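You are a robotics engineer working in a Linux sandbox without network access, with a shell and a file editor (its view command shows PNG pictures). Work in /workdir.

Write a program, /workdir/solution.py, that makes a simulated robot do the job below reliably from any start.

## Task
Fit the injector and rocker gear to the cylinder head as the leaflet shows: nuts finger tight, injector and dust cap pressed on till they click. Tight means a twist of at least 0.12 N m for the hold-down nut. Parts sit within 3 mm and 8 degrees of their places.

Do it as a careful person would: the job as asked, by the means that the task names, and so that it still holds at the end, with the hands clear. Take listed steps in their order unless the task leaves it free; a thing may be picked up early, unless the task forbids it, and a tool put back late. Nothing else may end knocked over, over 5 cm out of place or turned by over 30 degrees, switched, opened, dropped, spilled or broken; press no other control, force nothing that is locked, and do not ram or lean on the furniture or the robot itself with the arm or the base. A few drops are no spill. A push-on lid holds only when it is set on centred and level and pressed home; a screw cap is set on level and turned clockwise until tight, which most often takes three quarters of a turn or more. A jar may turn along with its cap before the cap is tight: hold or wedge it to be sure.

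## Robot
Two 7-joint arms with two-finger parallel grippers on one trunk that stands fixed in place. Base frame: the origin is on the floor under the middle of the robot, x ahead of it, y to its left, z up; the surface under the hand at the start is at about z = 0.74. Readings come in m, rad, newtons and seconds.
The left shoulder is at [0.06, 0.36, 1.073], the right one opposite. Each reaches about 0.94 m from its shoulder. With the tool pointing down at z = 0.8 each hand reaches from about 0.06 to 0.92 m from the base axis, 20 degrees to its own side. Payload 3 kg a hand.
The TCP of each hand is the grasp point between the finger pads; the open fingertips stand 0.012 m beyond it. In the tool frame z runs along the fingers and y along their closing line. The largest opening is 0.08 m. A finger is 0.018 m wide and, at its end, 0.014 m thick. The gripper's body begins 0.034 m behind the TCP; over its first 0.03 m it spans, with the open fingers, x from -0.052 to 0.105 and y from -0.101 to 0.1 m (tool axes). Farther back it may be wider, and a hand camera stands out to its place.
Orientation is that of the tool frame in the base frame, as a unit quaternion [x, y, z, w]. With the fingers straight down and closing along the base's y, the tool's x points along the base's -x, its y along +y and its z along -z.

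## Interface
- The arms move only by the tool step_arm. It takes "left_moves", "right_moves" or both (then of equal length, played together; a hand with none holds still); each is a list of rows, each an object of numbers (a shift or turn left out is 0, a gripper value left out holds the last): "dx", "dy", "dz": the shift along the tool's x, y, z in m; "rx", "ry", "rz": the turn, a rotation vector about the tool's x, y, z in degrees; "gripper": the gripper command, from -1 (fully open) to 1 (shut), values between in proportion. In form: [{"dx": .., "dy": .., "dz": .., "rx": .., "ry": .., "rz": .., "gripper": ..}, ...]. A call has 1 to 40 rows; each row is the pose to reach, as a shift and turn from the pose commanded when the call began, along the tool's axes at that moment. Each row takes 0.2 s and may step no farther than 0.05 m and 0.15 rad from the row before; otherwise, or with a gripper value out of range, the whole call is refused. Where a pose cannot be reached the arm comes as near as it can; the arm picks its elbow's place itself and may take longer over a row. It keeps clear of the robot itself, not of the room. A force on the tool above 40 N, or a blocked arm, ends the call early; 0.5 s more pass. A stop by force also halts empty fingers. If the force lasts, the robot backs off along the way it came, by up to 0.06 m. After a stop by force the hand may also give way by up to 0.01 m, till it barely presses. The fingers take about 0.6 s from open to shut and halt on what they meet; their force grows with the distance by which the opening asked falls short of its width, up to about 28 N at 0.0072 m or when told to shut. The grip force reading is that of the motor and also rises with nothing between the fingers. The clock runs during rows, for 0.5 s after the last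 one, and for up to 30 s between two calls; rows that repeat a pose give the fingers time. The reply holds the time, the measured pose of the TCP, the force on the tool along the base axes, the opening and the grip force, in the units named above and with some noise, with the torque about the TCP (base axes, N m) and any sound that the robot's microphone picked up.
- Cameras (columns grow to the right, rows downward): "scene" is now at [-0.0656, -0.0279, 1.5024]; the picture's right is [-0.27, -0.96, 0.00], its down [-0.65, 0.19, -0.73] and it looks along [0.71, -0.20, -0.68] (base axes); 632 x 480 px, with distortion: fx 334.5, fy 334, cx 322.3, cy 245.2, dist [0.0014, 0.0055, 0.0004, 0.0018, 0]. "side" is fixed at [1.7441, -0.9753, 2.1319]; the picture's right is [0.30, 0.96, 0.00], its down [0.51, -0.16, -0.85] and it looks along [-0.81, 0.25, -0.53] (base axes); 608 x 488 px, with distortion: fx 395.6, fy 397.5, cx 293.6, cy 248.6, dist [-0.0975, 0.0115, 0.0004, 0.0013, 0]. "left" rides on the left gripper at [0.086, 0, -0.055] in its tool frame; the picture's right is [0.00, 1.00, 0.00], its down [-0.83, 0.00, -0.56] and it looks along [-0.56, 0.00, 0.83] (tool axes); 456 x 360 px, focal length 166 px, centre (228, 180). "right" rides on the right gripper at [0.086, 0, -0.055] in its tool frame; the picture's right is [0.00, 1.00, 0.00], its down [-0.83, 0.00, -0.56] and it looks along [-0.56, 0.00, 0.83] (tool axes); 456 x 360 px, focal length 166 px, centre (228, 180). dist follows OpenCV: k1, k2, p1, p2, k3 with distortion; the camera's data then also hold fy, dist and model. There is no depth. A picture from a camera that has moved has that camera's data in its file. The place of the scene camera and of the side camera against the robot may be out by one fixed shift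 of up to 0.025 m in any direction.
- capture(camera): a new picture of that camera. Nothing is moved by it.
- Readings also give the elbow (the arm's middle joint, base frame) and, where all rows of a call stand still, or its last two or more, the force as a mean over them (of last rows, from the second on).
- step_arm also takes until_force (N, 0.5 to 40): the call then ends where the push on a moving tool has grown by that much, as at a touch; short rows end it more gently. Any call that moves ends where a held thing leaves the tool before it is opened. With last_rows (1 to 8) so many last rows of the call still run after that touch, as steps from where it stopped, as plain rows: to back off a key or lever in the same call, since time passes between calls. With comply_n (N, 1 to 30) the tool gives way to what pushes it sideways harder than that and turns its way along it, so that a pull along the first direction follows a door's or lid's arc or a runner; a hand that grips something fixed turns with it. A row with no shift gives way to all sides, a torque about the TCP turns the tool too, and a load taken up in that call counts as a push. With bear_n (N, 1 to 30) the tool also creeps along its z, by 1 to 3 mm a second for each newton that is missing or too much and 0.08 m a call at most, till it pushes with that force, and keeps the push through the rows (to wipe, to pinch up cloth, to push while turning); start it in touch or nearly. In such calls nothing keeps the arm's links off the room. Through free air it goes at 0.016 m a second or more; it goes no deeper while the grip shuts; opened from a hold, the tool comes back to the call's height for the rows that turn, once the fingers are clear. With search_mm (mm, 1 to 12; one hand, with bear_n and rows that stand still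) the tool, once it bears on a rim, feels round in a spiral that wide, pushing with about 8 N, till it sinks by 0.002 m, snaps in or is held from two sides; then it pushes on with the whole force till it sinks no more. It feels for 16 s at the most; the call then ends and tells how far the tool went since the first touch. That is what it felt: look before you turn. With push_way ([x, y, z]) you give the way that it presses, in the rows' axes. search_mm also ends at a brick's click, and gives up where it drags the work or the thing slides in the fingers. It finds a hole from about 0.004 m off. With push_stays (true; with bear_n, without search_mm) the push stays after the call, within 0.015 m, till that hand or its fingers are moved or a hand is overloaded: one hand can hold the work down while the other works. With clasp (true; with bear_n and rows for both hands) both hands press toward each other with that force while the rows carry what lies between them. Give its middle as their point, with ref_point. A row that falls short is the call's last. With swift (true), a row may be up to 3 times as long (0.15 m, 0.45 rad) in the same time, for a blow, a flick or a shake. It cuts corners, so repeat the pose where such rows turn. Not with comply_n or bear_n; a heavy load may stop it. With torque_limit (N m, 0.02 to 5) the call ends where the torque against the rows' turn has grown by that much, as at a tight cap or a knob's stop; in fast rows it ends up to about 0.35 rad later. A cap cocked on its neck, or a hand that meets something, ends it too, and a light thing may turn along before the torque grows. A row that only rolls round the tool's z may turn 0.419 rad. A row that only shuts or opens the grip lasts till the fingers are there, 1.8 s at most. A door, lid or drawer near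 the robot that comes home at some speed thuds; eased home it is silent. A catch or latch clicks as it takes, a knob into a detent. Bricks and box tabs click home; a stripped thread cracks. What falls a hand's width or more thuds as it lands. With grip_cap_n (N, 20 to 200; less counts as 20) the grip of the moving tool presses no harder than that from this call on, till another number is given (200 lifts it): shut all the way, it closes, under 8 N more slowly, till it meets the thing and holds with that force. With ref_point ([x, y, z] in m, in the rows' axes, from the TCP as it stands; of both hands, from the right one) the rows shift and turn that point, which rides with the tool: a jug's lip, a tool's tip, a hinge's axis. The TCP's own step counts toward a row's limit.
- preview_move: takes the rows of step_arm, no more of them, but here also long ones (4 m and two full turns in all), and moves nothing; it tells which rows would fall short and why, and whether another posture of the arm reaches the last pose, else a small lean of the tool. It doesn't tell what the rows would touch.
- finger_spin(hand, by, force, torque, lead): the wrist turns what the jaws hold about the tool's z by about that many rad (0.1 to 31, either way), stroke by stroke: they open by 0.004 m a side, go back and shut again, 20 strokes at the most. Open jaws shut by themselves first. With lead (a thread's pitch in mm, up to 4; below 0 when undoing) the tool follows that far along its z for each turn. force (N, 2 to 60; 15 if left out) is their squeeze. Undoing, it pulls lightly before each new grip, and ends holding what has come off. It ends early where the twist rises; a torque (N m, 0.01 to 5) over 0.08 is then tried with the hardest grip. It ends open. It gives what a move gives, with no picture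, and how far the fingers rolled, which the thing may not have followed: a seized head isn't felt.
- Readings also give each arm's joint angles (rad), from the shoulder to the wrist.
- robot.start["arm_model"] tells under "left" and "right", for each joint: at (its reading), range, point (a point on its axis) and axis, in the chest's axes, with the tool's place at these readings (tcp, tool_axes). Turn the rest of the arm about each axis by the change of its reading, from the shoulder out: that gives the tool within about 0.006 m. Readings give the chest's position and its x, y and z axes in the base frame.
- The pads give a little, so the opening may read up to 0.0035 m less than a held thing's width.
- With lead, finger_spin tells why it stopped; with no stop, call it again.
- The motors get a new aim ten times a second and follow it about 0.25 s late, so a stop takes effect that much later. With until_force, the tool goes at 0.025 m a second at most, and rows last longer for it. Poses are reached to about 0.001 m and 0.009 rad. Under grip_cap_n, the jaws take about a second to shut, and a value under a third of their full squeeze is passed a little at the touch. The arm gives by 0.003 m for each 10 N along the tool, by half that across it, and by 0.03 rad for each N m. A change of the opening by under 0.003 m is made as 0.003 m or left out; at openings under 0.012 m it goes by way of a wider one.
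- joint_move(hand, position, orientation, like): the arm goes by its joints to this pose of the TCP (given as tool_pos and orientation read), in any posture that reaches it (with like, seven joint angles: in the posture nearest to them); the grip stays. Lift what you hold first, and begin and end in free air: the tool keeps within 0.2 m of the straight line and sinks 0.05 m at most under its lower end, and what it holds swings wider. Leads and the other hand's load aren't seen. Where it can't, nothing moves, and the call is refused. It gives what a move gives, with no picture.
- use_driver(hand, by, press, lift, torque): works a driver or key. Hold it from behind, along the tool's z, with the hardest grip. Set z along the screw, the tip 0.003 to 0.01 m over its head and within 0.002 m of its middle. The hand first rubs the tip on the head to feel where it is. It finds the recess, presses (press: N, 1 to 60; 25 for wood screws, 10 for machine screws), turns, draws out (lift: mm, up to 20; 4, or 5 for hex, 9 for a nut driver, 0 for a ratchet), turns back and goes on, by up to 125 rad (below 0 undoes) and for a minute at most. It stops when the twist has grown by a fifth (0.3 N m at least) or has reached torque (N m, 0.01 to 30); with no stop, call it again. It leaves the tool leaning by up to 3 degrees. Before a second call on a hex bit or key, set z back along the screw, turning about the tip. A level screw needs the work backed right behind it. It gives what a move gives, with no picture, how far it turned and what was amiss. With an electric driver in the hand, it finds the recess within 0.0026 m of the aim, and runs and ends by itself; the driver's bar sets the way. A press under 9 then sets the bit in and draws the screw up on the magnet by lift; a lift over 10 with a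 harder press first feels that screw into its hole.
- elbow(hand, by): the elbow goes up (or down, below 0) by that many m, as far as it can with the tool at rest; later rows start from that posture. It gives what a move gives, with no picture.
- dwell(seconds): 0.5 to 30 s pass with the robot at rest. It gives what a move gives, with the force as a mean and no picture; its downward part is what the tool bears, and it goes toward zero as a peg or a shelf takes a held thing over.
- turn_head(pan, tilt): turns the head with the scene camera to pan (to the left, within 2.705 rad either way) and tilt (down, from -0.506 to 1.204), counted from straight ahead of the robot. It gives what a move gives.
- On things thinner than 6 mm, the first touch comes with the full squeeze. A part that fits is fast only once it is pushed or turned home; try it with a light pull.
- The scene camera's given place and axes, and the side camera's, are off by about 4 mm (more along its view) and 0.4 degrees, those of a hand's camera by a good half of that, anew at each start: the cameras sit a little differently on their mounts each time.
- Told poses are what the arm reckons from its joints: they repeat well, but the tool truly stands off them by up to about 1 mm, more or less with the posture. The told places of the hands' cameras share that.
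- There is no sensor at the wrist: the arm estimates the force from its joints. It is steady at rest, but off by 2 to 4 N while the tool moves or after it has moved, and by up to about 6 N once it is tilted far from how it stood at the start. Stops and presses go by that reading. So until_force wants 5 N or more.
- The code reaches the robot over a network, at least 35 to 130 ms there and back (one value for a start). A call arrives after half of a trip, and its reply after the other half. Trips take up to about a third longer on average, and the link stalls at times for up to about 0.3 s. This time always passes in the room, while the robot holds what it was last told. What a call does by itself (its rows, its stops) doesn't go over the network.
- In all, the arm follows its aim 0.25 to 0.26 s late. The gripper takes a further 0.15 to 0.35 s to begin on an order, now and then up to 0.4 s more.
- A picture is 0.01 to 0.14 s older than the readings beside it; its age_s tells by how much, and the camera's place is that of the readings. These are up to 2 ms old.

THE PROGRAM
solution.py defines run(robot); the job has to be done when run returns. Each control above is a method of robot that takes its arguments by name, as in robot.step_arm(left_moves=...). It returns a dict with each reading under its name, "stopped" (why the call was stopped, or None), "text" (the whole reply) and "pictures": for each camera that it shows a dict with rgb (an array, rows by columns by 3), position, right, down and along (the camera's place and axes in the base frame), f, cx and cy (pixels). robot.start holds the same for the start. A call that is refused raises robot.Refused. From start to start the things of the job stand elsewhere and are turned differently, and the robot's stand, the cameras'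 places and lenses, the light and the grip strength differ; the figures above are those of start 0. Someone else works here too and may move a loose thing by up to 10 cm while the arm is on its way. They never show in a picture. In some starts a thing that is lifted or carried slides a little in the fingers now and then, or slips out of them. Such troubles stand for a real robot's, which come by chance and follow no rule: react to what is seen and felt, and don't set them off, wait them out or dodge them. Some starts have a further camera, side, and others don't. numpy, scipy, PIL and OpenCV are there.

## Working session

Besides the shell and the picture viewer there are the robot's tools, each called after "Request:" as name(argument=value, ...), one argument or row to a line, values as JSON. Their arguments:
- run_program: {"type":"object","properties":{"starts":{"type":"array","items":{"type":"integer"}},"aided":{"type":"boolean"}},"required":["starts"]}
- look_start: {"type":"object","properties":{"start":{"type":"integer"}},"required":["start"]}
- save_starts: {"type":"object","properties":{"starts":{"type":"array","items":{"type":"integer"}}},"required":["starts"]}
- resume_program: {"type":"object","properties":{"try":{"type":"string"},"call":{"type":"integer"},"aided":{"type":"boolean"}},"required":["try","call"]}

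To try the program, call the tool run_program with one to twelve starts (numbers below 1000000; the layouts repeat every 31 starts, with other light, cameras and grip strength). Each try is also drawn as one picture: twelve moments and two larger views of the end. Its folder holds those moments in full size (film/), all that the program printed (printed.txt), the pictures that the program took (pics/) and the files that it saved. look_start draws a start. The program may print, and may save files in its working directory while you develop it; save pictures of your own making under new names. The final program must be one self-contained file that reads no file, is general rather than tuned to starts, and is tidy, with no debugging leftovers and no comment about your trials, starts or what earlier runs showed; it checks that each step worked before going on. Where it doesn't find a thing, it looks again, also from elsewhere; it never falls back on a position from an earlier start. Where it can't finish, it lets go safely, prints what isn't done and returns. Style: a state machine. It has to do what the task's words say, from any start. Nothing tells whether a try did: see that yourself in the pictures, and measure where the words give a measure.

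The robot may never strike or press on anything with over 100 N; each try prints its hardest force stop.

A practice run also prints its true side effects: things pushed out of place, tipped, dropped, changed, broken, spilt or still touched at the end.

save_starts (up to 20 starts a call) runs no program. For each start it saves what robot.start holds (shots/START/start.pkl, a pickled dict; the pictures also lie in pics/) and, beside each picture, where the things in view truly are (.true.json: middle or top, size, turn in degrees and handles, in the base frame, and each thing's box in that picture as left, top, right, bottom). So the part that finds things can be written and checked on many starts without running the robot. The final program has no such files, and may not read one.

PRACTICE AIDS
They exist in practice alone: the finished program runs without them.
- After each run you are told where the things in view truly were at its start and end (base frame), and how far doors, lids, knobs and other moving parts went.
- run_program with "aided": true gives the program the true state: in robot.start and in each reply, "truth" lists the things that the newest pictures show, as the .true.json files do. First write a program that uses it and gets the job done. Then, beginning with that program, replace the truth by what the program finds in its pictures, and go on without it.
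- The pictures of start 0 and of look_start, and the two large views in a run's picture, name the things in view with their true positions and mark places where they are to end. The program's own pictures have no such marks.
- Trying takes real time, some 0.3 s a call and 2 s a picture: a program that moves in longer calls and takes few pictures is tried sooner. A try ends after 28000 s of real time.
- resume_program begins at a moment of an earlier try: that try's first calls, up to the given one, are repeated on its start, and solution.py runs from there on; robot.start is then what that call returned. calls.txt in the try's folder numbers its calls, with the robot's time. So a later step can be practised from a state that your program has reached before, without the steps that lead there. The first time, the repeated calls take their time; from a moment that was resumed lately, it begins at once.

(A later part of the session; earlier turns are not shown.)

```bash
cd /workdir && cat src/60_job.py
```

```text
# ---------------------------------------------------------------- the job

SURVEY_SPOTS = {"left": ((0.47, 0.36), (0.76, 0.36), (0.76, 0.12), (0.47, 0.12)),
                "right": ((0.47, -0.62), (0.76, -0.62), (0.76, -0.38), (0.47, -0.38), (0.47, -0.13), (0.76, -0.13))}
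SURE, FAIR, FAINT = 0.75, 0.55, 0.4  # the certainty of a fit
MOST_SETBACKS, MOST_PICKS = 14, 16  # for each step
MOST_HITCHES = 3  # for each grip, and on the way to rest
STILL = (0.25 * MM, 0.4 * MM, 0.3 * MM, 0.005, 0.03, 0.02)  # the ways in which a part moves in the fingers
SLID = (0.25 * MM, 0.5 * MM, 2 * MM, 0.02, 0.1, 0.02)
SHIFTED = (2 * MM, 0.5 * MM, 0.5 * MM, 0.02, 0.1, 0.02)
TURNED = (1.5 * MM, 0.5 * MM, 2 * MM, 0.02, 0.1, 0.06)


class Job:
    """A state machine: each state is a method that returns the next one, or raises a Setback.

    While a part is in a hand, held is its pose in the tool's frame; local is the head's pose as last seen.
    Shunned are the tool poses of the picks tried for this step, barren the points where a pick found nothing."""

    def __init__(self, robot):
        self.link = Link(robot)
        self.arms = [Arm(self.link, name) for name in ("left", "right")]
        self.bench = Bench()
        self.views, self.shunned, self.barren, self.stranded = [], [], [], []
        self.surveys = self.setbacks = self.hitches = 0
        self.plan = self.held = self.local = None
        self.rolled, self.tight, self.touched = 0.0, False, False

    def run(self):
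        state = self.survey
        while state:
            try:
                state = state()
            except (Setback, ValueError, cv2.error) as setback:
                print(f"Setback: {setback}.")
                state = self.after_setback(state, getattr(setback, "resume", None))
        if self.bench.steps:
            print("Not done:", ", ".join(step.name for step in self.bench.steps))

    def after_setback(self, state, resume):
        self.setbacks += 1
        if state in (self.give_up, self.finish):
            return self.finish if self.setbacks < MOST_HITCHES else None
        if self.setbacks > MOST_SETBACKS:
            return self.give_up
        return resume or (state if state in (self.tighten, self.release, self.check) else self.recover)

    @property
    def step(self):
        return self.bench.steps[0]

    @property
    def arm(self):
        return self.plan.arm

    @property
    def part(self):
        return self.plan.part

    # Getting about

    def travel(self, arm, goal, opening=None):
        """Takes one arm to the goal, once the other is out of its way."""
        for other in self.arms:
            if other.is_wrist_over():
                other.unwind()
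            if other is not arm and not other.is_at(other.rest, 0.03):
                self.fly(other, other.rest)
        if arm.is_wound_up() and gap(arm.aim, goal) > 0.1:
            self.fly(arm, arm.aloft)
            arm.raise_elbow(0)
            arm.unwind()
        self.fly(arm, goal, opening)

    def fly(self, arm, goal, opening=None):
        if self.held is not None and arm is self.arm:
            relief, load = self.bench.airspace(self.part), carry(self.held, self.part.kind.skin)
        else:
            relief, load = self.bench.airspace(), NO_LOAD
        arm.move(*route(arm, goal, relief, max(opening or 0, arm.opening), load), opening=opening)

    def look_from(self, arm, tool, opening=WIDEST):
        """A view from that pose, or from one near it that is free and in easy reach."""
        relief, outward, options = self.bench.airspace(), unit((tool[:3, 3] - arm.shoulder) * (1, 1, 0)), []
        for distance, turn in itertools.product(np.arange(-0.4, 0.2, 0.01), (0, 0.25, -0.25)):
            free = nudged(tool, np.r_[distance * outward, turn * UP])
            free = raised(free, max(relief.shortfall(arm, free, opening, NO_LOAD), 0))
            options.append((max(arm.strain(free), 5) + 30 * abs(distance) + 4 * abs(turn), free))
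        cost, free = min(options, key=by_cost)
        if cost == np.inf:
            raise Setback(f"the {arm.name} arm has no place to look from")
        self.travel(arm, free, opening)
        return arm.look()

    def close_views(self, point, radius, bodies, arms):
        """Views of all about the point from two sides, by the arm that is best placed for them."""
        relief, bodies = self.bench.airspace(), nearby(bodies, point, 0.25)
        options = [(*vantages(arm, point, radius, relief, bodies), arm) for arm in arms]
        _, tools, arm = min(options, key=lambda option: option[0] + 2 * option[2].is_at(option[2].rest, 0.03))
        return [self.look_from(arm, tool) for tool in tools]

    # Finding things

    def survey(self):
        """Looks over the whole table, each time from other sides."""
        heading = (0, 40, -40)[self.surveys % 3] * DEG
        self.surveys += 1
        self.views = [self.look_from(arm, shift(x, y, TABLE + 0.31) @ spin(z=heading) @ DOWN)
                      for arm in self.arms for x, y in SURVEY_SPOTS[arm.name]]
        calibrated = all(arm.head is not None for arm in self.arms)
        if not calibrated:
            self.bench.find_head(self.views)
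        if not calibrated or self.step.kind is INJECTOR:
            self.bench.find_fixtures(self.views)
        return self.find_parts if calibrated else self.calibrate

    def calibrate(self):
        """Learns from views of the head how each camera sits on its hand."""
        centre = carry(self.bench.head, (0.01, 0, 0))
        for arm in self.arms[::-1]:
            bearing = np.arctan2(*(centre - arm.shoulder)[1::-1])
            for turn, lean, height in ((85, 0, 0.27), (0, 0, 0.26), (0, -25, 0.3), (-85, 0, 0.27), (-140, 0, 0.33)):
                tool = pose(centre + height * UP) @ spin(z=bearing + arm.side * turn * DEG) @ spin(y=lean * DEG) @ DOWN
                self.views.append(self.look_from(arm, tool @ shift(x=0.04 * bool(lean))))
            head, support = calibrated_head(self.bench.head, [view for view in self.views if view.mount is arm.mount])
            if support < 0.25:
                raise Setback(f"the {arm.name} camera does not see the head clearly")
            arm.head, arm.clarity = head, support
        self.bench.head = self.arms[1].head
        self.bench.find_fixtures(self.views)
        return self.find_parts

    def find_parts(self):
        """Follows up the leads in the survey, until each part that is needed has been seen close up."""
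        bench = self.bench
        if INJECTOR in bench.missing():
            standing = Part(INJECTOR, raised(bench.fixtures[TUBE], 12 * MM))
            fit = Scene(self.views, standing.middle, bench.bodies()).follow(standing)
            if fit.certainty > (FAIR if self.touched else FAINT):
                bench.add(standing)
        for kinds in LOOKALIKES:
            if bench.missing() & set(kinds):
                self.follow_up(bench.leads(self.views, kinds, self.odds_of_fall(kinds)), kinds)
        if not bench.missing():
            self.surveys = 0
        elif self.surveys < 3:
            return self.survey
        elif self.step.kind not in [part.kind for part in bench.parts]:
            self.setbacks += 3
            raise Setback(f"no {self.step.kind.name} was found")
        return self.choose

    def follow_up(self, points, kinds):
        """Examines the points in turn. Doubtful finds count only if no better ones turn up, survey after survey."""
        bench, finds = self.bench, []
        for point in points:
            if not bench.is_taken(point):
                finds.append(self.examine(point, kinds))
                if finds[-1][0] > SURE:
                    bench.add(finds[-1][1])
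            if not bench.missing() & set(kinds):
                return
        least = np.interp(self.surveys, (0, 1, 2, 3), (FAIR, 0.65, FAIR, 0.47))
        for certainty, part in sorted(finds, key=by_cost, reverse=True):
            if certainty > least and all(np.linalg.norm(part.middle - point) > 0.015 for point in self.barren):
                bench.add(part)

    def examine(self, point, kinds):
        """Looks closely at a point, once more if in doubt. Tells how certain it is of a part there, and the part."""
        bench, radius, best = self.bench, max(kind.size.max() for kind in kinds) / 2, (0, None)
        for _ in range(2):
            views = self.close_views(point, radius, bench.bodies(), self.arms)
            if not views:
                break
            kind, fit = Scene(views, point, bench.bodies()).recognise(kinds, self.odds_of_fall(kinds))
            if kind not in bench.missing():
                break
            part = Part(kind, fit.frame)
            best = max(best, (fit.certainty, part), key=by_cost)
            if not FAINT < fit.certainty < SURE or np.linalg.norm(part.middle - point) < 5 * MM:
                break
            point = part.middle
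        return best

    def odds_of_fall(self, kinds):
        """How readily such a part is taken to have fallen over."""
        if kinds[0].is_small or (self.touched and self.step.kind in kinds):
            return 0.9
        return 0.5 * (self.surveys > 1)

    def find_again(self):
        """Forgets where the planned part was, and looks for it on whatever lies below that place."""
        bench, kind, point = self.bench, self.part.kind, self.part.middle
        bench.parts = [part for part in bench.parts if part is not self.part]
        point[2] = min(point[2], Relief(bench.bodies()).heights(point[None], 3)[0] + kind.size[2] / 2)
        self.follow_up([point], lookalikes(kind))
        return self.survey if kind in bench.missing() else self.choose

    # Picking a part up

    def choose(self):
        """Chooses the part, the arm and the grip for the next step."""
        if not self.bench.steps:
            return self.finish
        if len(self.shunned) >= MOST_PICKS:
            raise Setback(f"the {self.step.name} was tried too often", self.give_up)
        parts = [part for part in self.bench.parts if part.kind is self.step.kind]
        if not parts:
            return self.survey
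        plan = self.plan_for_injector(*parts) if self.step.kind is INJECTOR else self.plan_for(parts)
        if not plan:
            self.bench.parts = [part for part in self.bench.parts if part not in parts]
            self.setbacks += 3
            raise Setback(f"no {self.step.kind.name} can be gripped where it lies")
        self.plan = plan
        return self.inspect

    def plan_for(self, parts, arms=None):
        plan = None
        for part in parts:
            planner = Planner(arms or self.arms, part, self.step, Relief(self.bench.bodies(part)), self.shunned)
            plan = planner.best(plan.cost if plan else Planner.DEAREST) or plan
        return plan

    def plan_for_injector(self, injector):
        """Notes the parts that no hand could reach, and prefers an arm that can push them out with the injector."""
        bench = self.bench
        rakes = (Rake(self.arms, bench, part) for part in bench.parts if part.middle[0] > bench.head[0, 3] + 0.1
                 and part is not injector)
        rakes = [rake for rake in rakes if rake.is_needed()]
        self.stranded = 2 * [rake.part for rake in rakes]  # twice, since one may be in the way of another

        def cost_of(plan):
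            return plan.cost + 50 * sum(not rake.find_path(plan.arm, inverse(plan.grip.tool)) for rake in rakes)
        return min(filter(None, (self.plan_for([injector], [arm]) for arm in self.arms)), key=cost_of, default=None)

    def inspect(self):
        """Checks from just above it that the part lies as it did."""
        arm, part, plan = self.arm, self.part, self.plan
        self.shunned.append(plan.pick)
        views = [self.look_from(arm, plan.hover @ shift(-0.05, 0, -0.05), plan.opening)]
        self.travel(arm, plan.hover, plan.opening)
        views.append(arm.look())
        fit = Scene(views, part.middle, self.bench.bodies(part)).follow(part)
        if fit.certainty < (FAIR if lean_of(part.frame) < 1 else FAINT) or gap(fit.frame, part.frame) > 6 * MM:
            raise Setback(f"the {part.kind.name} does not lie as it did", self.find_again)
        planned, part.frame = plan.pick, fit.frame
        if not is_near(planned, plan.pick, 1.5 * MM, 3 * DEG):
            if Relief(self.bench.bodies(part)).crowding(arm, raised(plan.pick, 0.5 * MM), plan.opening) == np.inf:
                raise Setback(f"the fingers have too little room at the {part.kind.name}", self.choose)
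        return self.pick

    def pick(self):
        arm, part, plan = self.arm, self.part, self.plan
        self.touched, self.hitches = True, 0
        arm.settle(plan.hover)
        if not arm.feel(plan.pick, 12):
            raise Setback(f"the fingers met something on their way to the {part.kind.name}", self.find_again)
        plan.origin = plan.pick @ inverse(plan.grip.tool)
        self.held = plan.gripped = inverse(arm.tool) @ plan.origin
        arm.grip(0)
        if arm.opening < 2 * MM:
            self.barren.append(part.middle)
        self.check_grip()
        lift = 0.1 * part.frame[:3, 2] if part.in_tube else (0.13 if part.kind is INJECTOR else 0.03) * UP
        arm.move(pose(lift) @ arm.aim, step=0.015)
        self.see_held(arm.look())
        return self.carry_on()

    def carry_on(self):
        """The state that follows once the part is in the hand."""
        if not self.plan.to_seat:
            return self.set_down
        return self.push_out if self.stranded else self.align

    def is_holding(self):
        if self.held is None:
            return False
        excess = self.arm.opening - self.plan.grip.width
        leeway = 3 * MM if self.plan.to_seat else 6 * MM
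        return -1 * MM - leeway < excess < leeway and self.arm.reading("grasp_force") > 8

    def check_grip(self):
        if not self.is_holding():
            raise Setback(f"the {self.part.kind.name} is not in the fingers")

    def see_held(self, view):
        """Measures how the part sits in the fingers: much as before, unless it has clearly slid or turned in them."""
        self.check_grip()
        kind, grip, frame = self.part.kind, self.plan.grip, view.tool @ self.held
        if hidden(view.tool, carry(frame, kind.skin), 1 * MM, [(HEAD, self.arm.head)]).mean() > 0.25:
            return
        pivot = view.tool @ shift(z=FINGERTIP - grip.depth) @ spin(y=np.arctan2(-view.tool[2, 0], -view.tool[2, 2]))

        def moved(slide=0.0, sway=0.0, twist=0.0):
            return raised(pivot @ spin(0, sway, twist) @ inverse(pivot) @ frame, -slide)

        guesses = [(1.25, STILL, frame), (1.25, STILL, view.tool @ self.plan.gripped), (0.9, SHIFTED, frame)]
        guesses += [(1, SLID, moved(slide, sway)) for slide in (0, 3 * MM) for sway in (0, 0.1, -0.1)]
        if abs(self.arm.opening - grip.width) > 1.2 * MM or not grip.pinch.firm:
            guesses += [(1, TURNED, moved(twist=twist)) for twist in (0, 0.12, -0.12, 0.24, -0.24, 0.4, -0.4)]
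        if kind is INJECTOR and lean_of(self.plan.origin) > 1:
            guesses += [(1, TURNED, moved(sway=sway)) for sway in np.arange(-1.6, 1.6, 0.1)]
        fits = [(odds, Fit(kind.shape, start, [view], spread, (4 if spread is STILL else 6, 4, 3, 2, 1.5), pivot=pivot))
                for odds, spread, start in guesses]
        _, fit = max(fits, key=lambda option: option[0] * option[1].support)
        self.held = inverse(view.tool) @ fit.frame

    def set_down(self):
        """Puts the part on a roomy spot of the table, from where it can be gripped better."""
        self.put_at(self.plan.target)
        return self.find_again

    def put_back(self):
        """Returns a part that will not go on, to grip it afresh."""
        self.put_at(self.plan.origin)
        return self.find_again

    def put_at(self, frame):
        arm, height = self.arm, 0.1 if Part(self.part.kind, frame).in_tube else 15 * MM
        self.travel(arm, raised(frame, height) @ inverse(self.held))
        self.see_held(arm.look())
        arm.feel(raised(frame, 0.5 * MM) @ inverse(self.held))
        self.let_go(8 * MM)

    def let_go(self, spare):
        """Opens the fingers and draws them up and off the part."""
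        arm, part = self.arm, self.part
        if self.held is not None:
            part.frame, self.held = arm.tool @ self.held, None
        arm.grip(max(self.plan.grip.width, arm.opening * (arm.reading("grasp_force") > 8)) + spare)
        top = carry(part.frame, part.kind.shape.corners)[:, 2].max()
        arm.move(withdrawn(arm.aim, top - arm.aim[2, 3] + 0.035), step=0.015)

    def push_out(self):
        """Pushes a stranded part with the injector to where a hand can take it."""
        arm, part = self.arm, self.stranded[0]
        rake = Rake(self.arms, self.bench, part)
        for _ in range(12):
            stroke = rake.next_stroke(arm, self.held)
            if not stroke:
                break
            self.travel(arm, raised(stroke[0], Rake.LIFT))
            self.see_pushed(part, arm.look())
            stroke = rake.next_stroke(arm, self.held)
            if stroke:
                self.travel(arm, raised(stroke[0], Rake.LIFT))
                arm.settle(raised(stroke[0], Rake.LIFT))
                if arm.feel(stroke[0]):
                    arm.feel(stroke[1])
                    part.frame = pose((arm.tool - stroke[0])[:3, 3] * Rake.STROKE / gap(*stroke)) @ part.frame
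                arm.move(stroke[0], raised(stroke[0], Rake.LIFT), step=0.015)
                self.see_pushed(part, arm.look())
        self.stranded.pop(0)
        return self.carry_on()

    def see_pushed(self, part, view):
        self.see_held(view)
        bodies = self.bench.bodies(part) + [(INJECTOR.shape, view.tool @ self.held)]
        kind, fit = Scene([view], part.middle, bodies).recognise((part.kind,), 0, [(part.kind, part.frame, LEVEL, 1)])
        if kind and fit.certainty > FAIR and not self.bench.is_taken(Part(kind, fit.frame).middle, part):
            part.frame = fit.frame

    # Fitting a part

    def tool_at(self, height):
        """The tool's pose that holds the part at that height above its seat."""
        return raised(self.local @ self.plan.target, height) @ inverse(self.held)

    def height(self):
        return (self.arm.tool @ self.held)[2, 3] - (self.local @ self.plan.target)[2, 3]

    def see_head(self, views, part_frame):
        """Measures where the head stands, as the arm sees it from here."""
        head, step = self.arm.head, self.step
        others = self.bench.bodies(self.part, self.local)[1:] + [(step.kind.shape, part_frame)]
        self.local = Fit(HEAD, head, views, (1.5 * MM, 1.5 * MM, 0.7 * MM, 0.001, 0.001, 0.003), (3, 2, 1.5, 1.5),
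                         others, pivot=pose(carry(head, step.seat[:3, 3] + step.entry * UP))).frame

    def align(self):
        """Brings the part just over its seat, and corrects by what the camera sees of both."""
        arm, step = self.arm, self.step
        self.local = arm.head
        self.travel(arm, self.tool_at(step.entry + 12 * MM))
        for _ in range(4):
            view = arm.look()
            self.see_held(view)
            self.see_head([view], view.tool @ self.held)
            goal = self.tool_at(step.entry + 4 * MM)
            aligned = arm.is_at(goal, 1.2 * MM)
            arm.settle(goal)
            if aligned:
                break
        return self.insert

    def insert(self):
        """Lowers the part onto its counterpart, feeling for the hole where it catches."""
        arm, step = self.arm, self.step
        self.link.snaps = 0
        lowest = step.rest - 2 * MM * (bool(step.finish) or not step.rest)
        for reach in (0, 3, 5):
            if reach:
                arm.bear(10, 3, search_mm=reach)
            arm.feel(raised(arm.aim, min(lowest - self.height(), 0)))
            self.check_grip()
            if self.height() < step.rest + np.clip(step.entry / 8, 2.5 * MM, 6 * MM):
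                return {"press": self.press, "tighten": self.run_down, None: self.release}[step.finish]
        raise Setback(f"the {step.name} does not go on")

    def press(self):
        for _ in range(2):
            self.arm.bear(30, 15)
            if self.link.snaps:
                return self.release
        raise Setback(f"the {self.step.name} did not click")

    def run_down(self):
        """Leaves the nut to its stud."""
        self.part.frame = raised(self.local @ self.plan.target, min(self.height(), self.step.rest))
        self.held, self.rolled = None, 0.0
        return self.tighten

    def tighten(self):
        """Turns the nut a few turns at a time, with the tool over its axis, until the twist is there.

        Weak fingers ride over a tight nut's corners, so less twist is asked once it must have run down."""
        arm, part, lowest = self.arm, self.part, (self.local @ self.plan.target)[2, 3]
        for _ in range(7):
            over_nut = arm.eased(part.frame @ SPINNING.contact) @ inverse(SPINNING.contact) @ SPINNING.tool
            if self.rolled or not arm.is_at(over_nut, 3 * MM):
                if arm.opening < SPINNING.width + 6 * MM:
                    arm.grip(SPINNING.width + 10 * MM)
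                arm.settle(over_nut)
            rolled, self.tight = arm.twirl(12, float(np.interp(self.rolled, (40, 60), (0.2, 0.14))))
            self.rolled += rolled
            part.frame[2, 3] = max(part.frame[2, 3] - rolled / (2 * np.pi) * THREAD_PITCH, lowest)
            if self.tight:
                break
        return self.release

    def release(self):
        self.let_go(10 * MM if self.step.kind is NUT else 6 * MM)
        return self.check

    def see_seated(self, views):
        """The fit of the part on its seat or somewhat above it; the seat is the fit's pivot."""
        self.see_head(views, self.local @ self.plan.target)
        seat = self.local @ self.plan.target
        others, spread = self.bench.bodies(self.part, self.local), (0.5 * MM, 0.5 * MM, 3 * MM, 0.02, 0.02, 0.3)
        starts = [shift(z=height * MM) for height in (0, 4, 8, 14)]
        starts += [shift(z=3 * MM) @ spin(z=turn) for turn in (0.25, -0.25)]
        starts += [shift(along * MM, 0, 5 * MM) for along in (4, -4) if self.part.kind is BRIDGE]
        fits = [Fit(self.part.kind.shape, seat @ start, views, spread, (4, 3, 2, 1.5), others, seat)
                for start in starts]
        return max(fits, key=lambda fit: fit.support * (1.2 if fit is fits[0] else 1))

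    def sits_right(self, fit):
        turned = 0 if self.step.finish else abs(yaw_of(inverse(fit.pivot) @ fit.frame))
        is_home = gap(fit.frame, fit.pivot) < 3.5 * MM and max(lean_of(fit.frame), turned) < 6 * DEG
        return fit.certainty > FAINT and (is_home or self.step.finish == "press")

    def check(self):
        """Looks whether the part sits in its place; also from other sides, if in doubt or if no stud guides it."""
        arm, step = self.arm, self.step
        views = [arm.look()]
        fit = self.see_seated(views)
        if step.kind is BRIDGE or not self.sits_right(fit):
            above, opening = arm.aim, arm.opening
            top = carry(fit.pivot, step.kind.shape.middle + step.kind.size * UP / 2)
            views += self.close_views(top, step.kind.size.max() / 2, self.bench.bodies(self.part), [arm])
            self.travel(arm, above, opening)
            fit = self.see_seated(views)
        if fit.certainty <= FAINT:
            raise Setback(f"the {step.name} is not on the head", self.find_again)
        if not self.sits_right(fit):
            self.part.frame = raised(fit.pivot, (fit.frame - fit.pivot)[2, 3]) if step.finish else fit.frame
            raise Setback(f"the {step.name} does not sit right", self.tighten if step.finish else self.choose)
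        if step.finish == "tighten" and not self.tight:
            raise Setback(f"the {step.name} is not tight", self.tighten)
        self.bench.parts.remove(self.part)
        self.bench.seated.append((self.bench.steps.pop(0), self.plan.target))
        self.shunned, self.stranded, self.setbacks, self.touched = [], [], 0, False
        return self.choose

    # Ending, well or otherwise

    def recover(self):
        """Goes on from what is now in the hand."""
        if self.is_holding():
            self.hitches += 1
            return self.carry_on() if self.hitches < MOST_HITCHES else self.put_back
        if self.held is not None:
            self.let_go(8 * MM)
            return self.find_again
        return self.choose if all(arm.head is not None for arm in self.arms) else self.survey

    def give_up(self):
        """Puts back what is in the hand, or at least lowers it onto whatever is below."""
        self.setbacks = 0
        if self.is_holding():
            with contextlib.suppress(Setback):
                self.put_at(self.plan.origin)
        if self.is_holding():
            self.arm.feel(raised(self.arm.aim, -0.2))
            self.let_go(8 * MM)
        self.held = None
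        return self.finish

    def finish(self):
        for arm in self.arms:
            self.travel(arm, arm.rest)


def run(robot):
    Job(robot).run()
```

```bash
cd /workdir && cat src/50_plan.py src/55_bench.py src/57_rake.py
```

```text
# ---------------------------------------------------------------- free space and grips

NO_LOAD = np.zeros((0, 3))
GRAZING = 25.0  # the cost of a pose in which the hand may just touch something


class Relief:
    """The height of everything on the table, millimetre by millimetre."""

    CORNER, CELLS, STEP = np.array([0.1, -0.9]), (1150, 1650), 0.1 * MM

    def __init__(self, bodies, floor=TABLE, guarded=True):
        heights = np.full(self.CELLS, round(floor / self.STEP), np.int16)
        for shape, frame in bodies:
            for solid in shape.solids + shape.guards * guarded:
                self.stamp(heights, solid.moved(frame))
        self.grown = {0: heights}

    def cells(self, points):
        return np.clip(np.round((points[:, :2] - self.CORNER) / MM).astype(int), 0, np.subtract(self.CELLS, 1))

    def stamp(self, heights, solid):
        cells = self.cells(solid.corners)
        low, high = cells.min(0), cells.max(0) + 1
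        covered = np.zeros(high - low, np.uint8)
        cv2.fillConvexPoly(covered, cv2.convexHull((cells - low)[:, ::-1].astype(np.int32)), 1)
        inside = np.argwhere(covered) + low
        index = tuple(inside.T)
        heights[index] = np.maximum(heights[index], np.round(solid.top(inside * MM + self.CORNER) / self.STEP))

    def heights(self, points, margin=0):
        """The greatest height within margin millimetres of each point; the least, if the margin is below nought."""
        if margin not in self.grown:
            form = cv2.getStructuringElement(cv2.MORPH_ELLIPSE if margin < 7 else cv2.MORPH_RECT,
                                             (2 * abs(margin) + 1,) * 2)
            self.grown[margin] = (cv2.dilate if margin > 0 else cv2.erode)(self.grown[0], form)
        return self.grown[margin][tuple(self.cells(points).T)] * self.STEP

    def headroom(self, points, margin):
        return (points[:, 2] - self.heights(points, margin)).min()

    def crowding(self, arm, tool, opening):
        """Nought where the hand has ample room, more where it is tight, infinite where it collides."""
        fingers, body = carry(tool, finger_skin(round(opening / MM))), carry(tool, BODY_SKIN)
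        at_fingers = self.headroom(fingers, 1)
        if at_fingers < 0.7 * MM or self.headroom(body, 2) < 1.5 * MM or self.headroom(arm.forearm(tool), 15) < 10 * MM:
            return np.inf
        return (GRAZING * (at_fingers < 1.7 * MM or self.headroom(body, 4) < 2.5 * MM)
                + 1.0 * (self.headroom(fingers, 3) < 1 * MM) + 0.3 * (self.headroom(fingers, 6) < 1 * MM)
                + 0.5 * (self.headroom(body, 10) < 6 * MM))

    def shortfall(self, arm, tool, opening, load):
        """How much higher the hand and its load must be to travel safely."""
        hand = carry(tool, np.vstack([finger_skin(round(opening / MM))[::3], BODY_SKIN, load]))
        return 12 * MM - self.headroom(np.vstack([hand, arm.forearm(tool)]), 15)


class Grip:
    """How a part sits in a hand. The fingertips reach by depth past the pinch; tool is in the part's frame."""

    def __init__(self, pinch, flip, pitch, depth):
        self.pinch, self.width, self.pitch, self.depth = pinch, pinch.width, pitch, depth
        self.firm = pinch.firm and depth > 1 * MM
        self.contact = pinch.frame @ spin(z=flip) @ DOWN @ spin(y=pitch)
        self.tool = self.contact @ shift(z=depth - FINGERTIP)
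        self.cost = pinch.cost + min(abs(pitch) / (25 * DEG), 1.5) + (3.2 * MM - depth) / (3 * MM)


SPINNING = Grip(NUT.pinches[0], 0, 0, 3.2 * MM)


@functools.lru_cache(maxsize=None)
def grips_for(kind):
    """The grips in which the fingers touch the part at the pinch alone."""
    pitches = np.array([0, 4, 12, 24, 35, 45, 56, 66, 78, 90, 103, 135, 155])
    grips = [Grip(pinch, flip, pitch * DEG, depth * MM)
             for pinch, depth in itertools.product(kind.pinches, (3.2, 1.2, -1))
             for flip in ((0, np.pi) if kind.period > np.pi or pinch.roll else (0,))
             for pitch in np.union1d(pitches, -pitches) if pinch.tips or abs(pitch) < 50]
    return [grip for grip in grips if clears(kind, grip.tool, grip.width + 2 * MM, 0)]


def clears(kind, tool, opening, margin):
    hand = np.vstack([finger_skin(round(opening / MM)), BODY_SKIN[BODY_SKIN[:, 2] > -55 * MM]])
    return kind.shape.distance(carry(tool, hand)).min() > margin


class Approach:
    """How the open hand stands to a grip before it shuts; shutting then draws the part into that grip."""

    def __init__(self, spare, roll, twist, aside):
        self.spare, self.roll, self.twist, self.aside = spare * MM, roll * DEG, twist * DEG, aside
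        self.cost = (12 - spare) / 10 + abs(roll) / 6 + abs(twist) / 12 + 2.5 * abs(aside)

    def stance(self, kind, grip):
        """The tool's pose in the part's frame, and the opening."""
        needed = grip.width + self.spare + 14 * MM * abs(np.sin(self.roll))
        if kind.is_small:
            needed += 7 * MM * abs(np.sin(self.twist))
        else:
            needed = needed / np.cos(self.twist) + 20 * MM * abs(np.tan(self.twist))
        aside = self.aside * max(WIDEST - needed, 0) / 2
        contact = grip.pinch.frame @ spin(z=self.twist) @ inverse(grip.pinch.frame) @ grip.contact @ spin(x=self.roll)
        return contact @ shift(0, aside, grip.depth - FINGERTIP), min(needed + 2 * abs(aside), WIDEST)


APPROACHES = [Approach(*values) for values in itertools.product(
    (12, 6), (0, 10, -10, 20, -20), (0, 14, -14, 28, -28, 45, -45, 58, -58), (0, 1, -1))]


class Plan:
    """One way to move a part: the arm, the open tool's pose in the part's frame, the grip and where it goes.

    The target is a seat in the head's frame, or else a stopover on the table. Origin and gripped are the part's
    poses on the table and in the tool's frame as the fingers shut."""

    def __init__(self, part, arm, stance, opening, grip, cost, target, to_seat):
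        self.part, self.arm, self.stance, self.opening, self.grip = part, arm, stance, opening, grip
        self.cost, self.target, self.to_seat = cost, target, to_seat
        self.origin = self.gripped = None

    @property
    def pick(self):
        return self.part.frame @ self.stance

    @property
    def hover(self):
        """Where the open hand waits, with its fingertips just over the part."""
        top = carry(self.part.frame, self.part.kind.shape.corners)[:, 2].max()
        tips = carry(self.pick, finger_skin(round(self.opening / MM)))[:, 2].min()
        return withdrawn(self.pick, top - tips + 14 * MM)


class Planner:
    """Finds the easiest way to bring a part to its seat, or to a better place on the table first."""

    DETOUR, DEAREST = 5.0, 66.0

    def __init__(self, arms, part, step, relief, shunned=()):
        self.arms, self.part, self.kind, self.step, self.relief = arms, part, part.kind, step, relief
        self.shunned, self.seatings, self.set_downs = shunned, {}, {}

    def best(self, limit, approaches=APPROACHES):
        best, slides = None, self.kind.is_small or abs(self.part.frame[2, 2]) > 0.7
        options = [(grip.cost + approach.cost, grip, approach)
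                   for grip, approach in itertools.product(grips_for(self.kind), approaches)
                   if abs(approach.twist) <= (grip.pinch.twist if slides or grip.pinch.roll else 0)
                   and not (self.part.in_tube and (approach.roll or approach.aside))]
        for cost, grip, approach in sorted(options, key=by_cost):
            if cost >= limit:
                break
            for plan in self.plans(grip, approach, lambda: limit):
                best, limit = plan, plan.cost
        return best

    def plans(self, grip, approach, limit):
        stance, opening = approach.stance(self.kind, grip)
        for turned in self.kind.turns @ stance:
            pick = self.part.frame @ turned
            if pick[2, 2] > -0.6 or abs(pick[2, 1]) > 0.45:
                continue
            for arm in self.arms:
                end_cost, target, to_seat = self.ending(arm, grip, approach.cost < 2.4)
                cost = grip.cost + approach.cost + end_cost
                if cost < limit():
                    cost += arm.strain(pick) + arm.strain(withdrawn(pick, 0.05))
                if cost < limit():
                    cost += self.relief.crowding(arm, pick, opening)
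                    cost += 4 * sum(is_near(pick, failed, 8 * MM, 15 * DEG) for failed in self.shunned)
                if cost < limit() and self.relief.crowding(arm, withdrawn(pick, 0.03), opening) < np.inf \
                        and clears(self.kind, stance, opening, 1.5 * MM):
                    yield Plan(self.part, arm, turned, opening, grip, cost, target, to_seat)

    def ending(self, arm, grip, may_seat):
        """The cost of all that follows the grip, the part's next pose, and whether that is its seat."""
        cost, seat = self.seating(arm, grip) if may_seat else (np.inf, None)
        if cost < self.DETOUR or (self.kind is INJECTOR and not grip.pinch.roll):
            return cost, seat, True
        if (arm, grip) not in self.set_downs:
            self.set_downs[arm, grip] = self.setting_down(arm, grip)
        return min((cost, seat, True), (*self.set_downs[arm, grip], False), key=by_cost)

    def seating(self, arm, grip):
        """The cost of seating the part with this grip, and its turn on the seat in the head's frame."""
        step, best = self.step, self.seatings.get((arm, grip), (np.inf, None))
        if (arm, grip) in self.seatings or abs(grip.pitch) > step.pitch or not grip.firm:
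            return best
        for seat in step.seat @ self.kind.turns:
            tool = raised(arm.head @ seat @ grip.tool, 0 if step.finish else step.rest)
            cost = arm.strain(tool) + arm.strain(raised(tool, step.entry + 8 * MM))
            cost += 3 + abs(grip.pitch) / (6 * DEG) if step.finish and grip.pitch else 0
            cost += 6 * (step.finish == "tighten" and arm.stretch(arm.head @ seat @ SPINNING.tool) > EASY_STRETCH)
            if cost < best[0]:
                over = raised(arm.head @ seat, step.entry + 4 * MM)
                cost += 4 * hidden(over @ grip.tool, carry(over, self.kind.skin), 1 * MM, [(HEAD, arm.head)]).mean()
                best = min(best, (cost + self.relief.crowding(arm, tool, grip.width + 5 * MM), seat), key=by_cost)
        self.seatings[arm, grip] = best
        return best

    def setting_down(self, arm, grip):
        """The cost and pose of a stopover. A part let go at a tilt falls upright, or onto its side."""
        best, axis = (np.inf, None), -np.sign(grip.pitch) * grip.contact[:3, 1]
        for tilt in grip.pinch.tilts:
            if abs(abs(grip.pitch) - tilt * DEG) > 50 * DEG or (tilt and abs(grip.pitch) < 30 * DEG):
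                continue
            attitude = spin(x=grip.pinch.roll - grip.pinch.topple) @ spin(*axis * tilt * DEG)
            tipped = grounded(self.kind.shape, attitude)
            hand = carry(tipped @ grip.tool, np.vstack([BODY_SKIN, finger_skin(round(grip.width / MM))]))
            if hand[:, 2].min() < 1 * MM:
                continue
            righting = grip.tool @ spin(y=np.sign(grip.pitch) * (tilt - 48) * DEG - grip.pitch)
            for onward, frame in self.stopovers:
                tool = frame @ tipped @ grip.tool
                if tilt >= 90:
                    onward = self.stopovers[0][0] + 2 * arm.strain(frame @ tipped @ righting)
                cost = self.DETOUR + np.interp(tilt, TILTS, (0, 1, 3, 12, 12)) + onward
                if cost < best[0]:
                    cost += 2 * arm.strain(tool)
                if cost < best[0]:
                    cost += self.relief.crowding(arm, raised(tool, 1 * MM), grip.width + 8 * MM)
                    best = min(best, (cost, frame @ tipped), key=by_cost)
        return best

    def stopovers(self):
        """Poses on roomy spots of the table, each with the cost of going on to the seat from there."""
        head, radius = self.arms[0].head[:3, 3], round(self.kind.size.max() / MM / 2) + 22
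        spots = head + list(itertools.product(np.arange(-0.24, 0.13, 0.03), np.arange(-0.48, 0.49, 0.04), [0]))
        spots = spots[(self.relief.heights(spots, radius) < TABLE + MM)
                      & (self.relief.heights(spots, 110) < TABLE + 0.06)]
        spots = sorted(spots, key=lambda spot: max(np.linalg.norm(spot - arm.shoulder) for arm in self.arms))
        lying = grounded(self.kind.shape, self.kind.attitudes[0])
        turns = self.kind.turns[::len(self.kind.turns) // 4 or 1]
        picks = [(grip.cost + self.seating(arm, grip)[0], arm, lying @ turn @ grip.tool)
                 for arm, grip, turn in itertools.product(self.arms, grips_for(self.kind), turns)]
        picks = [pick for pick in picks if carry(pick[2], BODY_SKIN)[:, 2].min() > 2.5 * MM]
        picks = sorted(picks, key=by_cost)[:4 * len(turns)]
        poses = []
        for (x, y, _), heading in itertools.product(spots[:12:3] + spots[12::8], np.arange(0, 360, 30) * DEG):
            frame = shift(x, y, TABLE) @ spin(z=heading) @ shift(*-carry(lying, self.kind.shape.middle)[:2])
            cost, arm, tool = min(((cost + 2 * arm.strain(frame @ tool), arm, tool) for cost, arm, tool in picks),
                                  key=by_cost)
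            poses.append((cost + min(self.relief.crowding(arm, frame @ tool, 0.03), 6), frame))
        return sorted(poses, key=by_cost)


def route(arm, goal, relief, opening, load):
    """Poses from the tool to the goal that pass over all that stands between them."""
    line = [arm.aim] + arm.between(arm.aim, goal, 14 * MM, 0.042)
    heights = np.array([tool[2, 3] for tool in line])
    needed = heights + np.maximum([relief.shortfall(arm, tool, opening, load) for tool in line], 0)
    arch = np.minimum(np.maximum.accumulate(needed), np.maximum.accumulate(needed[::-1])[::-1])
    stops = sorted({*range(0, len(line), 3), len(line) - 1})
    return [raised(line[k], arch[max(k - 2, 0):k + 3].max() - heights[k]) for k in stops] + [goal]


def vantages(arm, point, radius, relief, bodies):
    """The cost of two tool poses from which the camera sees all about the point, close up and from two sides."""
    options = []
    headings, leans, slants = np.radians(range(0, 360, 30)), np.radians([0, -20, -35, 20]), np.radians([3, 18, 30, 42])
    for heading, lean, slant, spare in itertools.product(headings, leans, slants, (0, 0.035, 0.08, 0.14, 0.2)):
        distance, attitude = 0.11 + radius + spare, spin(z=heading) @ spin(y=lean) @ DOWN
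        if slant - radius / distance > -8 * DEG:
            ray = attitude[:3, :3] @ (-np.sin(slant), 0, np.cos(slant))
            tool = shift(*point - distance * ray) @ attitude @ shift(*-CAMERA_MOUNT[:3, 3])
            options.append((arm.strain(tool) + 20 * spare + 4 * max(0.7 + ray[2], 0), tool, ray))
    around = point + np.c_[circle(0.6 * radius, corners=5), np.zeros(5)]

    def first_free(candidates):
        for cost, tool, ray in sorted(candidates, key=by_cost):
            if cost == np.inf:
                break
            if relief.shortfall(arm, tool, WIDEST, NO_LOAD) <= 0 and hidden(tool, around, 0, bodies).sum() < 2:
                return cost, tool, ray
        return np.inf, None, None

    cost, first, sight = first_free(options)
    if first is None:
        return np.inf, []
    more, second, _ = first_free([(cost + angle_between(first, tool) + 8 * (ray @ sight > 0.87), tool, ray)
                                  for cost, tool, ray in options if ray @ sight < 0.96])
    return (cost + 20, [first]) if second is None else (cost + more, [first, second])


# ---------------------------------------------------------------- what is known of the table

FLAT = (5 * MM, 5 * MM, 0.1 * MM, 0.001, 0.001, 0.05)
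HEADINGS = np.arange(-42, 43, 3) * DEG
TUBE_ON_BOARD = shift(50 * MM, 55 * MM)


class Bench:
    """The head, the fixtures, the loose parts, the parts that are fitted and the steps still to do."""

    def __init__(self):
        self.head, self.fixtures, self.parts, self.seated = None, {}, [], []
        self.steps = list(STEPS)

    def bodies(self, but=None, head=None):
        """All that stands on the table, as shapes with their poses."""
        if self.head is None:
            return []
        head = self.head if head is None else head
        return ([(HEAD, head), *self.fixtures.items()] + [(step.kind.shape, head @ seat) for step, seat in self.seated]
                + [(part.kind.shape, part.frame) for part in self.parts if part is not but])

    def outlook(self, part):
        """The last step that takes such a part, and all else that will stand on the table by then."""
        index = max(index for index, step in enumerate(STEPS) if step.kind is part.kind)
        later = [step.kind for step in STEPS[index + 1:]]
        return STEPS[index], ([(HEAD, self.head), *self.fixtures.items()]
                              + [(step.kind.shape, self.head @ step.seat) for step in STEPS[:index]]
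                              + [(other.kind.shape, other.frame) for other in self.parts if other.kind in later])

    def missing(self):
        """The kinds of part of which too few have been found."""
        known, needed = [part.kind for part in self.parts], [step.kind for step in self.steps]
        return {kind for kind in needed if needed.count(kind) > known.count(kind)}

    def airspace(self, but=None):
        """The relief for moving about, which allows for parts that have not been found yet."""
        unseen = [BOARD + min(kind.size[2], PEDESTAL.size[2]) for kind in self.missing()]
        return Relief(self.bodies(but), TABLE + max(unseen, default=0))

    def is_taken(self, point, but=None):
        """Whether a known part lies at the point."""
        return bool(nearby([(part.kind.shape, part.frame) for part in self.parts if part is not but], point, 3 * MM))

    def add(self, part):
        if part.kind in self.missing() and not self.is_taken(part.middle):
            self.parts.append(part)

    def atlas(self, views, bodies, radius):
        """An atlas of the table about the head, without those bodies."""
        return Atlas(views, bodies, self.head[:2, 3], (0.38, 0.59), radius)

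    def find_head(self, views):
        frames = Atlas(views, (), (0.68, -0.13), (0.2, 0.42), 0.16).outlines(HEAD, HEADINGS[::2], 3)
        fit = max((Fit(HEAD, frame, views, FLAT, (4, 3, 2, 1.5)) for frame in frames), key=lambda fit: fit.support)
        if fit.support < 0.15:
            raise Setback("the cylinder head was not found")
        self.head = fit.frame

    def find_fixtures(self, views):
        """Finds the kit boards, the tube that holds the injector and the leaflet."""
        self.fixtures.clear()
        for shape in (ROCKER_BOARD, INJECTOR_BOARD, LEAFLET):
            if shape is LEAFLET:
                atlas = Atlas(views, self.bodies(), (0.76, self.head[1, 3]), (0.26, 0.59), 0.26)
                frames = atlas.paper_edges(np.ptp(shape.corners[:, 1]), HEADINGS, 6)
            else:
                atlas = self.atlas(views, screens(self.bodies()), 0.16)
                frames = [frame for frame in atlas.outlines(shape, HEADINGS, 3)
                          if all(gap(frame, other) > 0.15 for other in self.fixtures.values())]
            fits = [Fit(shape, frame, views, FLAT, (6, 4, 3, 2, 1.5), self.bodies()) for frame in frames]
            if not fits:
                raise Setback("the kit boards and the leaflet were not all found")
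            self.fixtures[shape] = max(fits, key=lambda fit: fit.support).frame
        self.fixtures[TUBE] = self.fixtures[INJECTOR_BOARD] @ TUBE_ON_BOARD

    def leads(self, views, kinds, fallen):
        """The points where parts of these kinds may stand, the likeliest first; then where they may lie fallen."""
        if kinds[0].is_small:
            bodies = [body for body in self.bodies() if body[0] not in BOARDS]
            yield from self.atlas(views, bodies, 0.02).yellow_spots(8)
            return
        atlas, tried = self.atlas(views, screens(self.bodies()), 0.085), []
        for attitudes, count in ((kinds[0].attitudes[:1], 4), (kinds[0].attitudes[1:] if fallen else (), 2)):
            found = []
            for kind, attitude in itertools.product(self.missing() & set(kinds), attitudes):
                frames = atlas.outlines(kind.shape, kind.headings(attitude, 7.5 * DEG), count, attitude, FLOORS)
                found += [(rank, carry(frame, kind.shape.middle)) for rank, frame in enumerate(frames)]
            for _, point in sorted(found, key=by_cost):
                if all(np.linalg.norm(other - point) > 15 * MM for other in tried):
                    tried.append(point)
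                    yield point


# ---------------------------------------------------------------- parts that no hand can reach

class Rake:
    """Pushes a part out from behind the head, stroke by stroke, with the injector as a longer finger."""

    STROKE, RUN_UP, LIFT = 30 * MM, 11 * MM, 25 * MM
    WAYS = STROKE * np.array([(-np.cos(angle), np.sin(angle), 0)
                              for angle in sorted(np.arange(-105, 106, 15) * DEG, key=abs)])
    ATTITUDES = [spin(*lean * DEG * way, 0) @ spin(z=heading * DEG) for lean in (0, 10, 20, 30, 40)
                 for way in circle(1, corners=12 if lean else 1) for heading in range(0, 360, 20)]

    def __init__(self, arms, bench, part):
        step, bodies = bench.outlook(part)
        self.part, self.head = part, bench.head
        self.relief = Relief([body for body in bench.bodies(part) if body[0] is not INJECTOR.shape])
        self.planner = Planner(arms, Part(part.kind, part.frame), step, Relief(bodies))
        self.path = []

    def plan_from(self, frame, limit=14, approaches=APPROACHES[:1]):
        """A way to fit the part from that pose, when its turn has come."""
        self.planner.part.frame = frame
        return self.planner.best(limit, approaches)

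    def is_needed(self):
        frame = self.part.frame
        return lean_of(frame) < 0.1 and not self.plan_from(frame) and not self.plan_from(frame, 25, APPROACHES)

    def next_stroke(self, arm, held):
        """The stroke that brings the part nearer to a place in reach; none if it is there or cannot get there."""
        if self.plan_from(self.part.frame):
            return None
        return self.stroke_on_path(arm, held) or (self.find_path(arm, held) and self.stroke_on_path(arm, held))

    def stroke_on_path(self, arm, held):
        ways = [(point - self.part.middle) * (1, 1, 0) for point in self.path]
        ahead = ways[np.linalg.norm(ways, axis=1).argmin() + 1:] if ways else []
        return ahead and self.stroke(arm, held, self.part.frame, self.STROKE * unit(ahead[0]))

    def find_path(self, arm, held):
        """Seeks the fewest strokes to a place where a hand can take the part, and tells whether there are any.

        It keeps well off the head if it can, since a part that gets there cannot be pushed away again."""
        frame = self.part.frame
        for berth in (16 * MM, 0):
            paths = [[np.zeros(3)]]
            for path, way in ((path, way) for path in itertools.islice(paths, 120) for way in self.WAYS):
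                offset = path[-1] + way
                skin = carry(inverse(self.head) @ pose(offset) @ frame, self.part.kind.skin)
                if min(np.linalg.norm(other[-1] - offset) for other in paths) > self.STROKE / 2 \
                        and HEAD.distance(skin).min() > berth and self.stroke(arm, held, pose(path[-1]) @ frame, way):
                    paths.append(path + [offset])
                    if self.plan_from(pose(offset) @ frame):
                        self.path = self.part.middle + paths[-1]
                        return True
        return False

    def stroke(self, arm, held, frame, way):
        """The tool's poses before and after it pushes the part from that pose along the way, if it can."""
        kind, ahead = self.part.kind, unit(way)
        skin, centre = carry(frame, kind.skin), carry(frame, kind.centre)
        along, across = (skin - centre) @ ahead, (skin - centre) @ np.cross(UP, ahead)
        glances_off = np.ptp(across) < 0.85 * np.ptp(along)
        if glances_off or min(self.relief.headroom(skin + share * way, 3) for share in (0.5, 1)) < -3 * MM:
            return None
        touch = centre + ahead * (along[np.abs(across) < 4 * MM].min() - 3.5 * MM)
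        touch[2] = skin[:, 2].min() + 5 * MM
        tips, back = (pose(touch - self.RUN_UP * ahead), pose(touch + way)), inverse(held)
        options = [(arm.strain(tips[0] @ attitude @ back) + 2 * lean_of(attitude), attitude)
                   for attitude in self.ATTITUDES]
        for cost, attitude in sorted(options, key=by_cost):
            if cost == np.inf:
                break
            first, last = (tip @ attitude for tip in tips)
            if arm.strain(last @ back) < np.inf and self.is_free(arm, held, first, last, frame) \
                    and not hidden(raised(first @ back, self.LIFT), [centre, centre + way], 6 * MM,
                                   [(HEAD, self.head), (INJECTOR.shape, raised(first, self.LIFT))]).any():
                return first @ back, last @ back
        return None

    def is_free(self, arm, held, first, last, frame):
        """Whether the injector and the hand have room all along a stroke, and come down clear of the part."""
        places = (first, last, pose((last - first)[:3, 3] / 2) @ first)
        descent = (carry(inverse(frame) @ raised(first, height), INJECTOR.skin) for height in (0, 8 * MM))
        return (all(self.relief.crowding(arm, place @ inverse(held), INJECTOR.pinches[0].width) < GRAZING
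                    and self.relief.headroom(carry(place, INJECTOR.skin), 3) > 1 * MM for place in places)
                and all(self.part.kind.shape.distance(skin).min() > 3 * MM for skin in descent))
```

```bash
cd /workdir && cat dev/lg.sh; grep -n "short rocker" runs/035_start321/log.txt | head -20 | cut -c1-220; ls runs/035_start321 | head -30
```

```text
#!/bin/bash
# lg.sh run from-pattern lines
grep -v -e "see_head" -e "dwell" /workdir/runs/$1/log.txt | sed 's/stops so far: [0-9]*, the hardest at [0-9]* N\( | \)\?//; s/; the commanded pose is now the measured one//; s/(the readings are from after the stop)//' | grep -v -E "^  #[0-9]+ t=[0-9]+ step_a [lr] n=([2-9]|[12][0-9])  pos.* w=[0-9.]+ *$" | grep -A${3:-30} -m1 -- "$2" | cut -c1-${4:-200}
8:  recognise short rocker v[24, 25] sup 0.47 moved [-0.2  1.2  0.1][-0.  -0.  -0.8] at [ 708.9 -399.2  740.1] lean 0 
9:  recognise short rocker v[26, 27] sup 0.32 moved [-1.8 -0.9  3. ][-1.  10.2  0.5] at [ 807.7 -136.2  749. ] lean 10 
220:== choose [short rocker] #549 t=1108 cpu=214 mb=239 pic 124
221:== inspect [short rocker] #549 t=1108 cpu=218 mb=239 pic 124 plan right cost 0.8 pitch 0 x 0 depth 3.2 open 44 seat True lean 0
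223:== recover [short rocker] #552 t=1119 cpu=218 mb=239 pic 124
224:== choose [short rocker] #552 t=1119 cpu=218 mb=239 pic 124
225:== inspect [short rocker] #552 t=1119 cpu=219 mb=239 pic 124 plan right cost 2.2 pitch 0 x -25 depth 3.2 open 27 seat True lean 0
227:== recover [short rocker] #555 t=1126 cpu=220 mb=239 pic 124
228:== choose [short rocker] #555 t=1126 cpu=220 mb=239 pic 124
229:== inspect [short rocker] #555 t=1126 cpu=221 mb=239 pic 124 plan right cost 2.2 pitch 0 x 0 depth 3.2 open 44 seat True lean 0
231:== recover [short rocker] #558 t=1131 cpu=221 mb=239 pic 124
232:== choose [short rocker] #558 t=1131 cpu=221 mb=239 pic 124
233:== inspect [short rocker] #558 t=1131 cpu=224 mb=239 pic 124 plan right cost 2.7 pitch 4 x 25 depth 3.2 open 27 seat True lean 4
235:== recover [short rocker] #561 t=1137 cpu=224 mb=239 pic 124
236:== choose [short rocker] #561 t=1137 cpu=224 mb=239 pic 124
237:== inspect [short rocker] #561 t=1137 cpu=227 mb=239 pic 124 plan right cost 3.2 pitch 0 x -50 depth 3.2 open 27 seat True lean 0
239:== recover [short rocker] #564 t=1144 cpu=227 mb=239 pic 124
240:== choose [short rocker] #564 t=1144 cpu=227 mb=239 pic 124
241:== inspect [short rocker] #564 t=1144 cpu=230 mb=239 pic 124 plan right cost 3.7 pitch 0 x -25 depth 3.2 open 27 seat True lean 0
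243:== recover [short rocker] #567 t=1150 cpu=230 mb=239 pic 124
all.txt
calls.txt
film
film.png
fits.pkl
log.txt
pics
printed.txt
snap_000.pkl
snap_001.pkl
snap_002.pkl
snap_003.pkl
snap_004.pkl
snap_005.pkl
snap_006.pkl
snap_007.pkl
snap_008.pkl
snap_009.pkl
snap_010.pkl
snap_011.pkl
snap_012.pkl
snap_013.pkl
snap_014.pkl
snap_015.pkl
snap_016.pkl
snap_017.pkl
snap_018.pkl
snap_019.pkl
snap_020.pkl
snap_021.pkl
```

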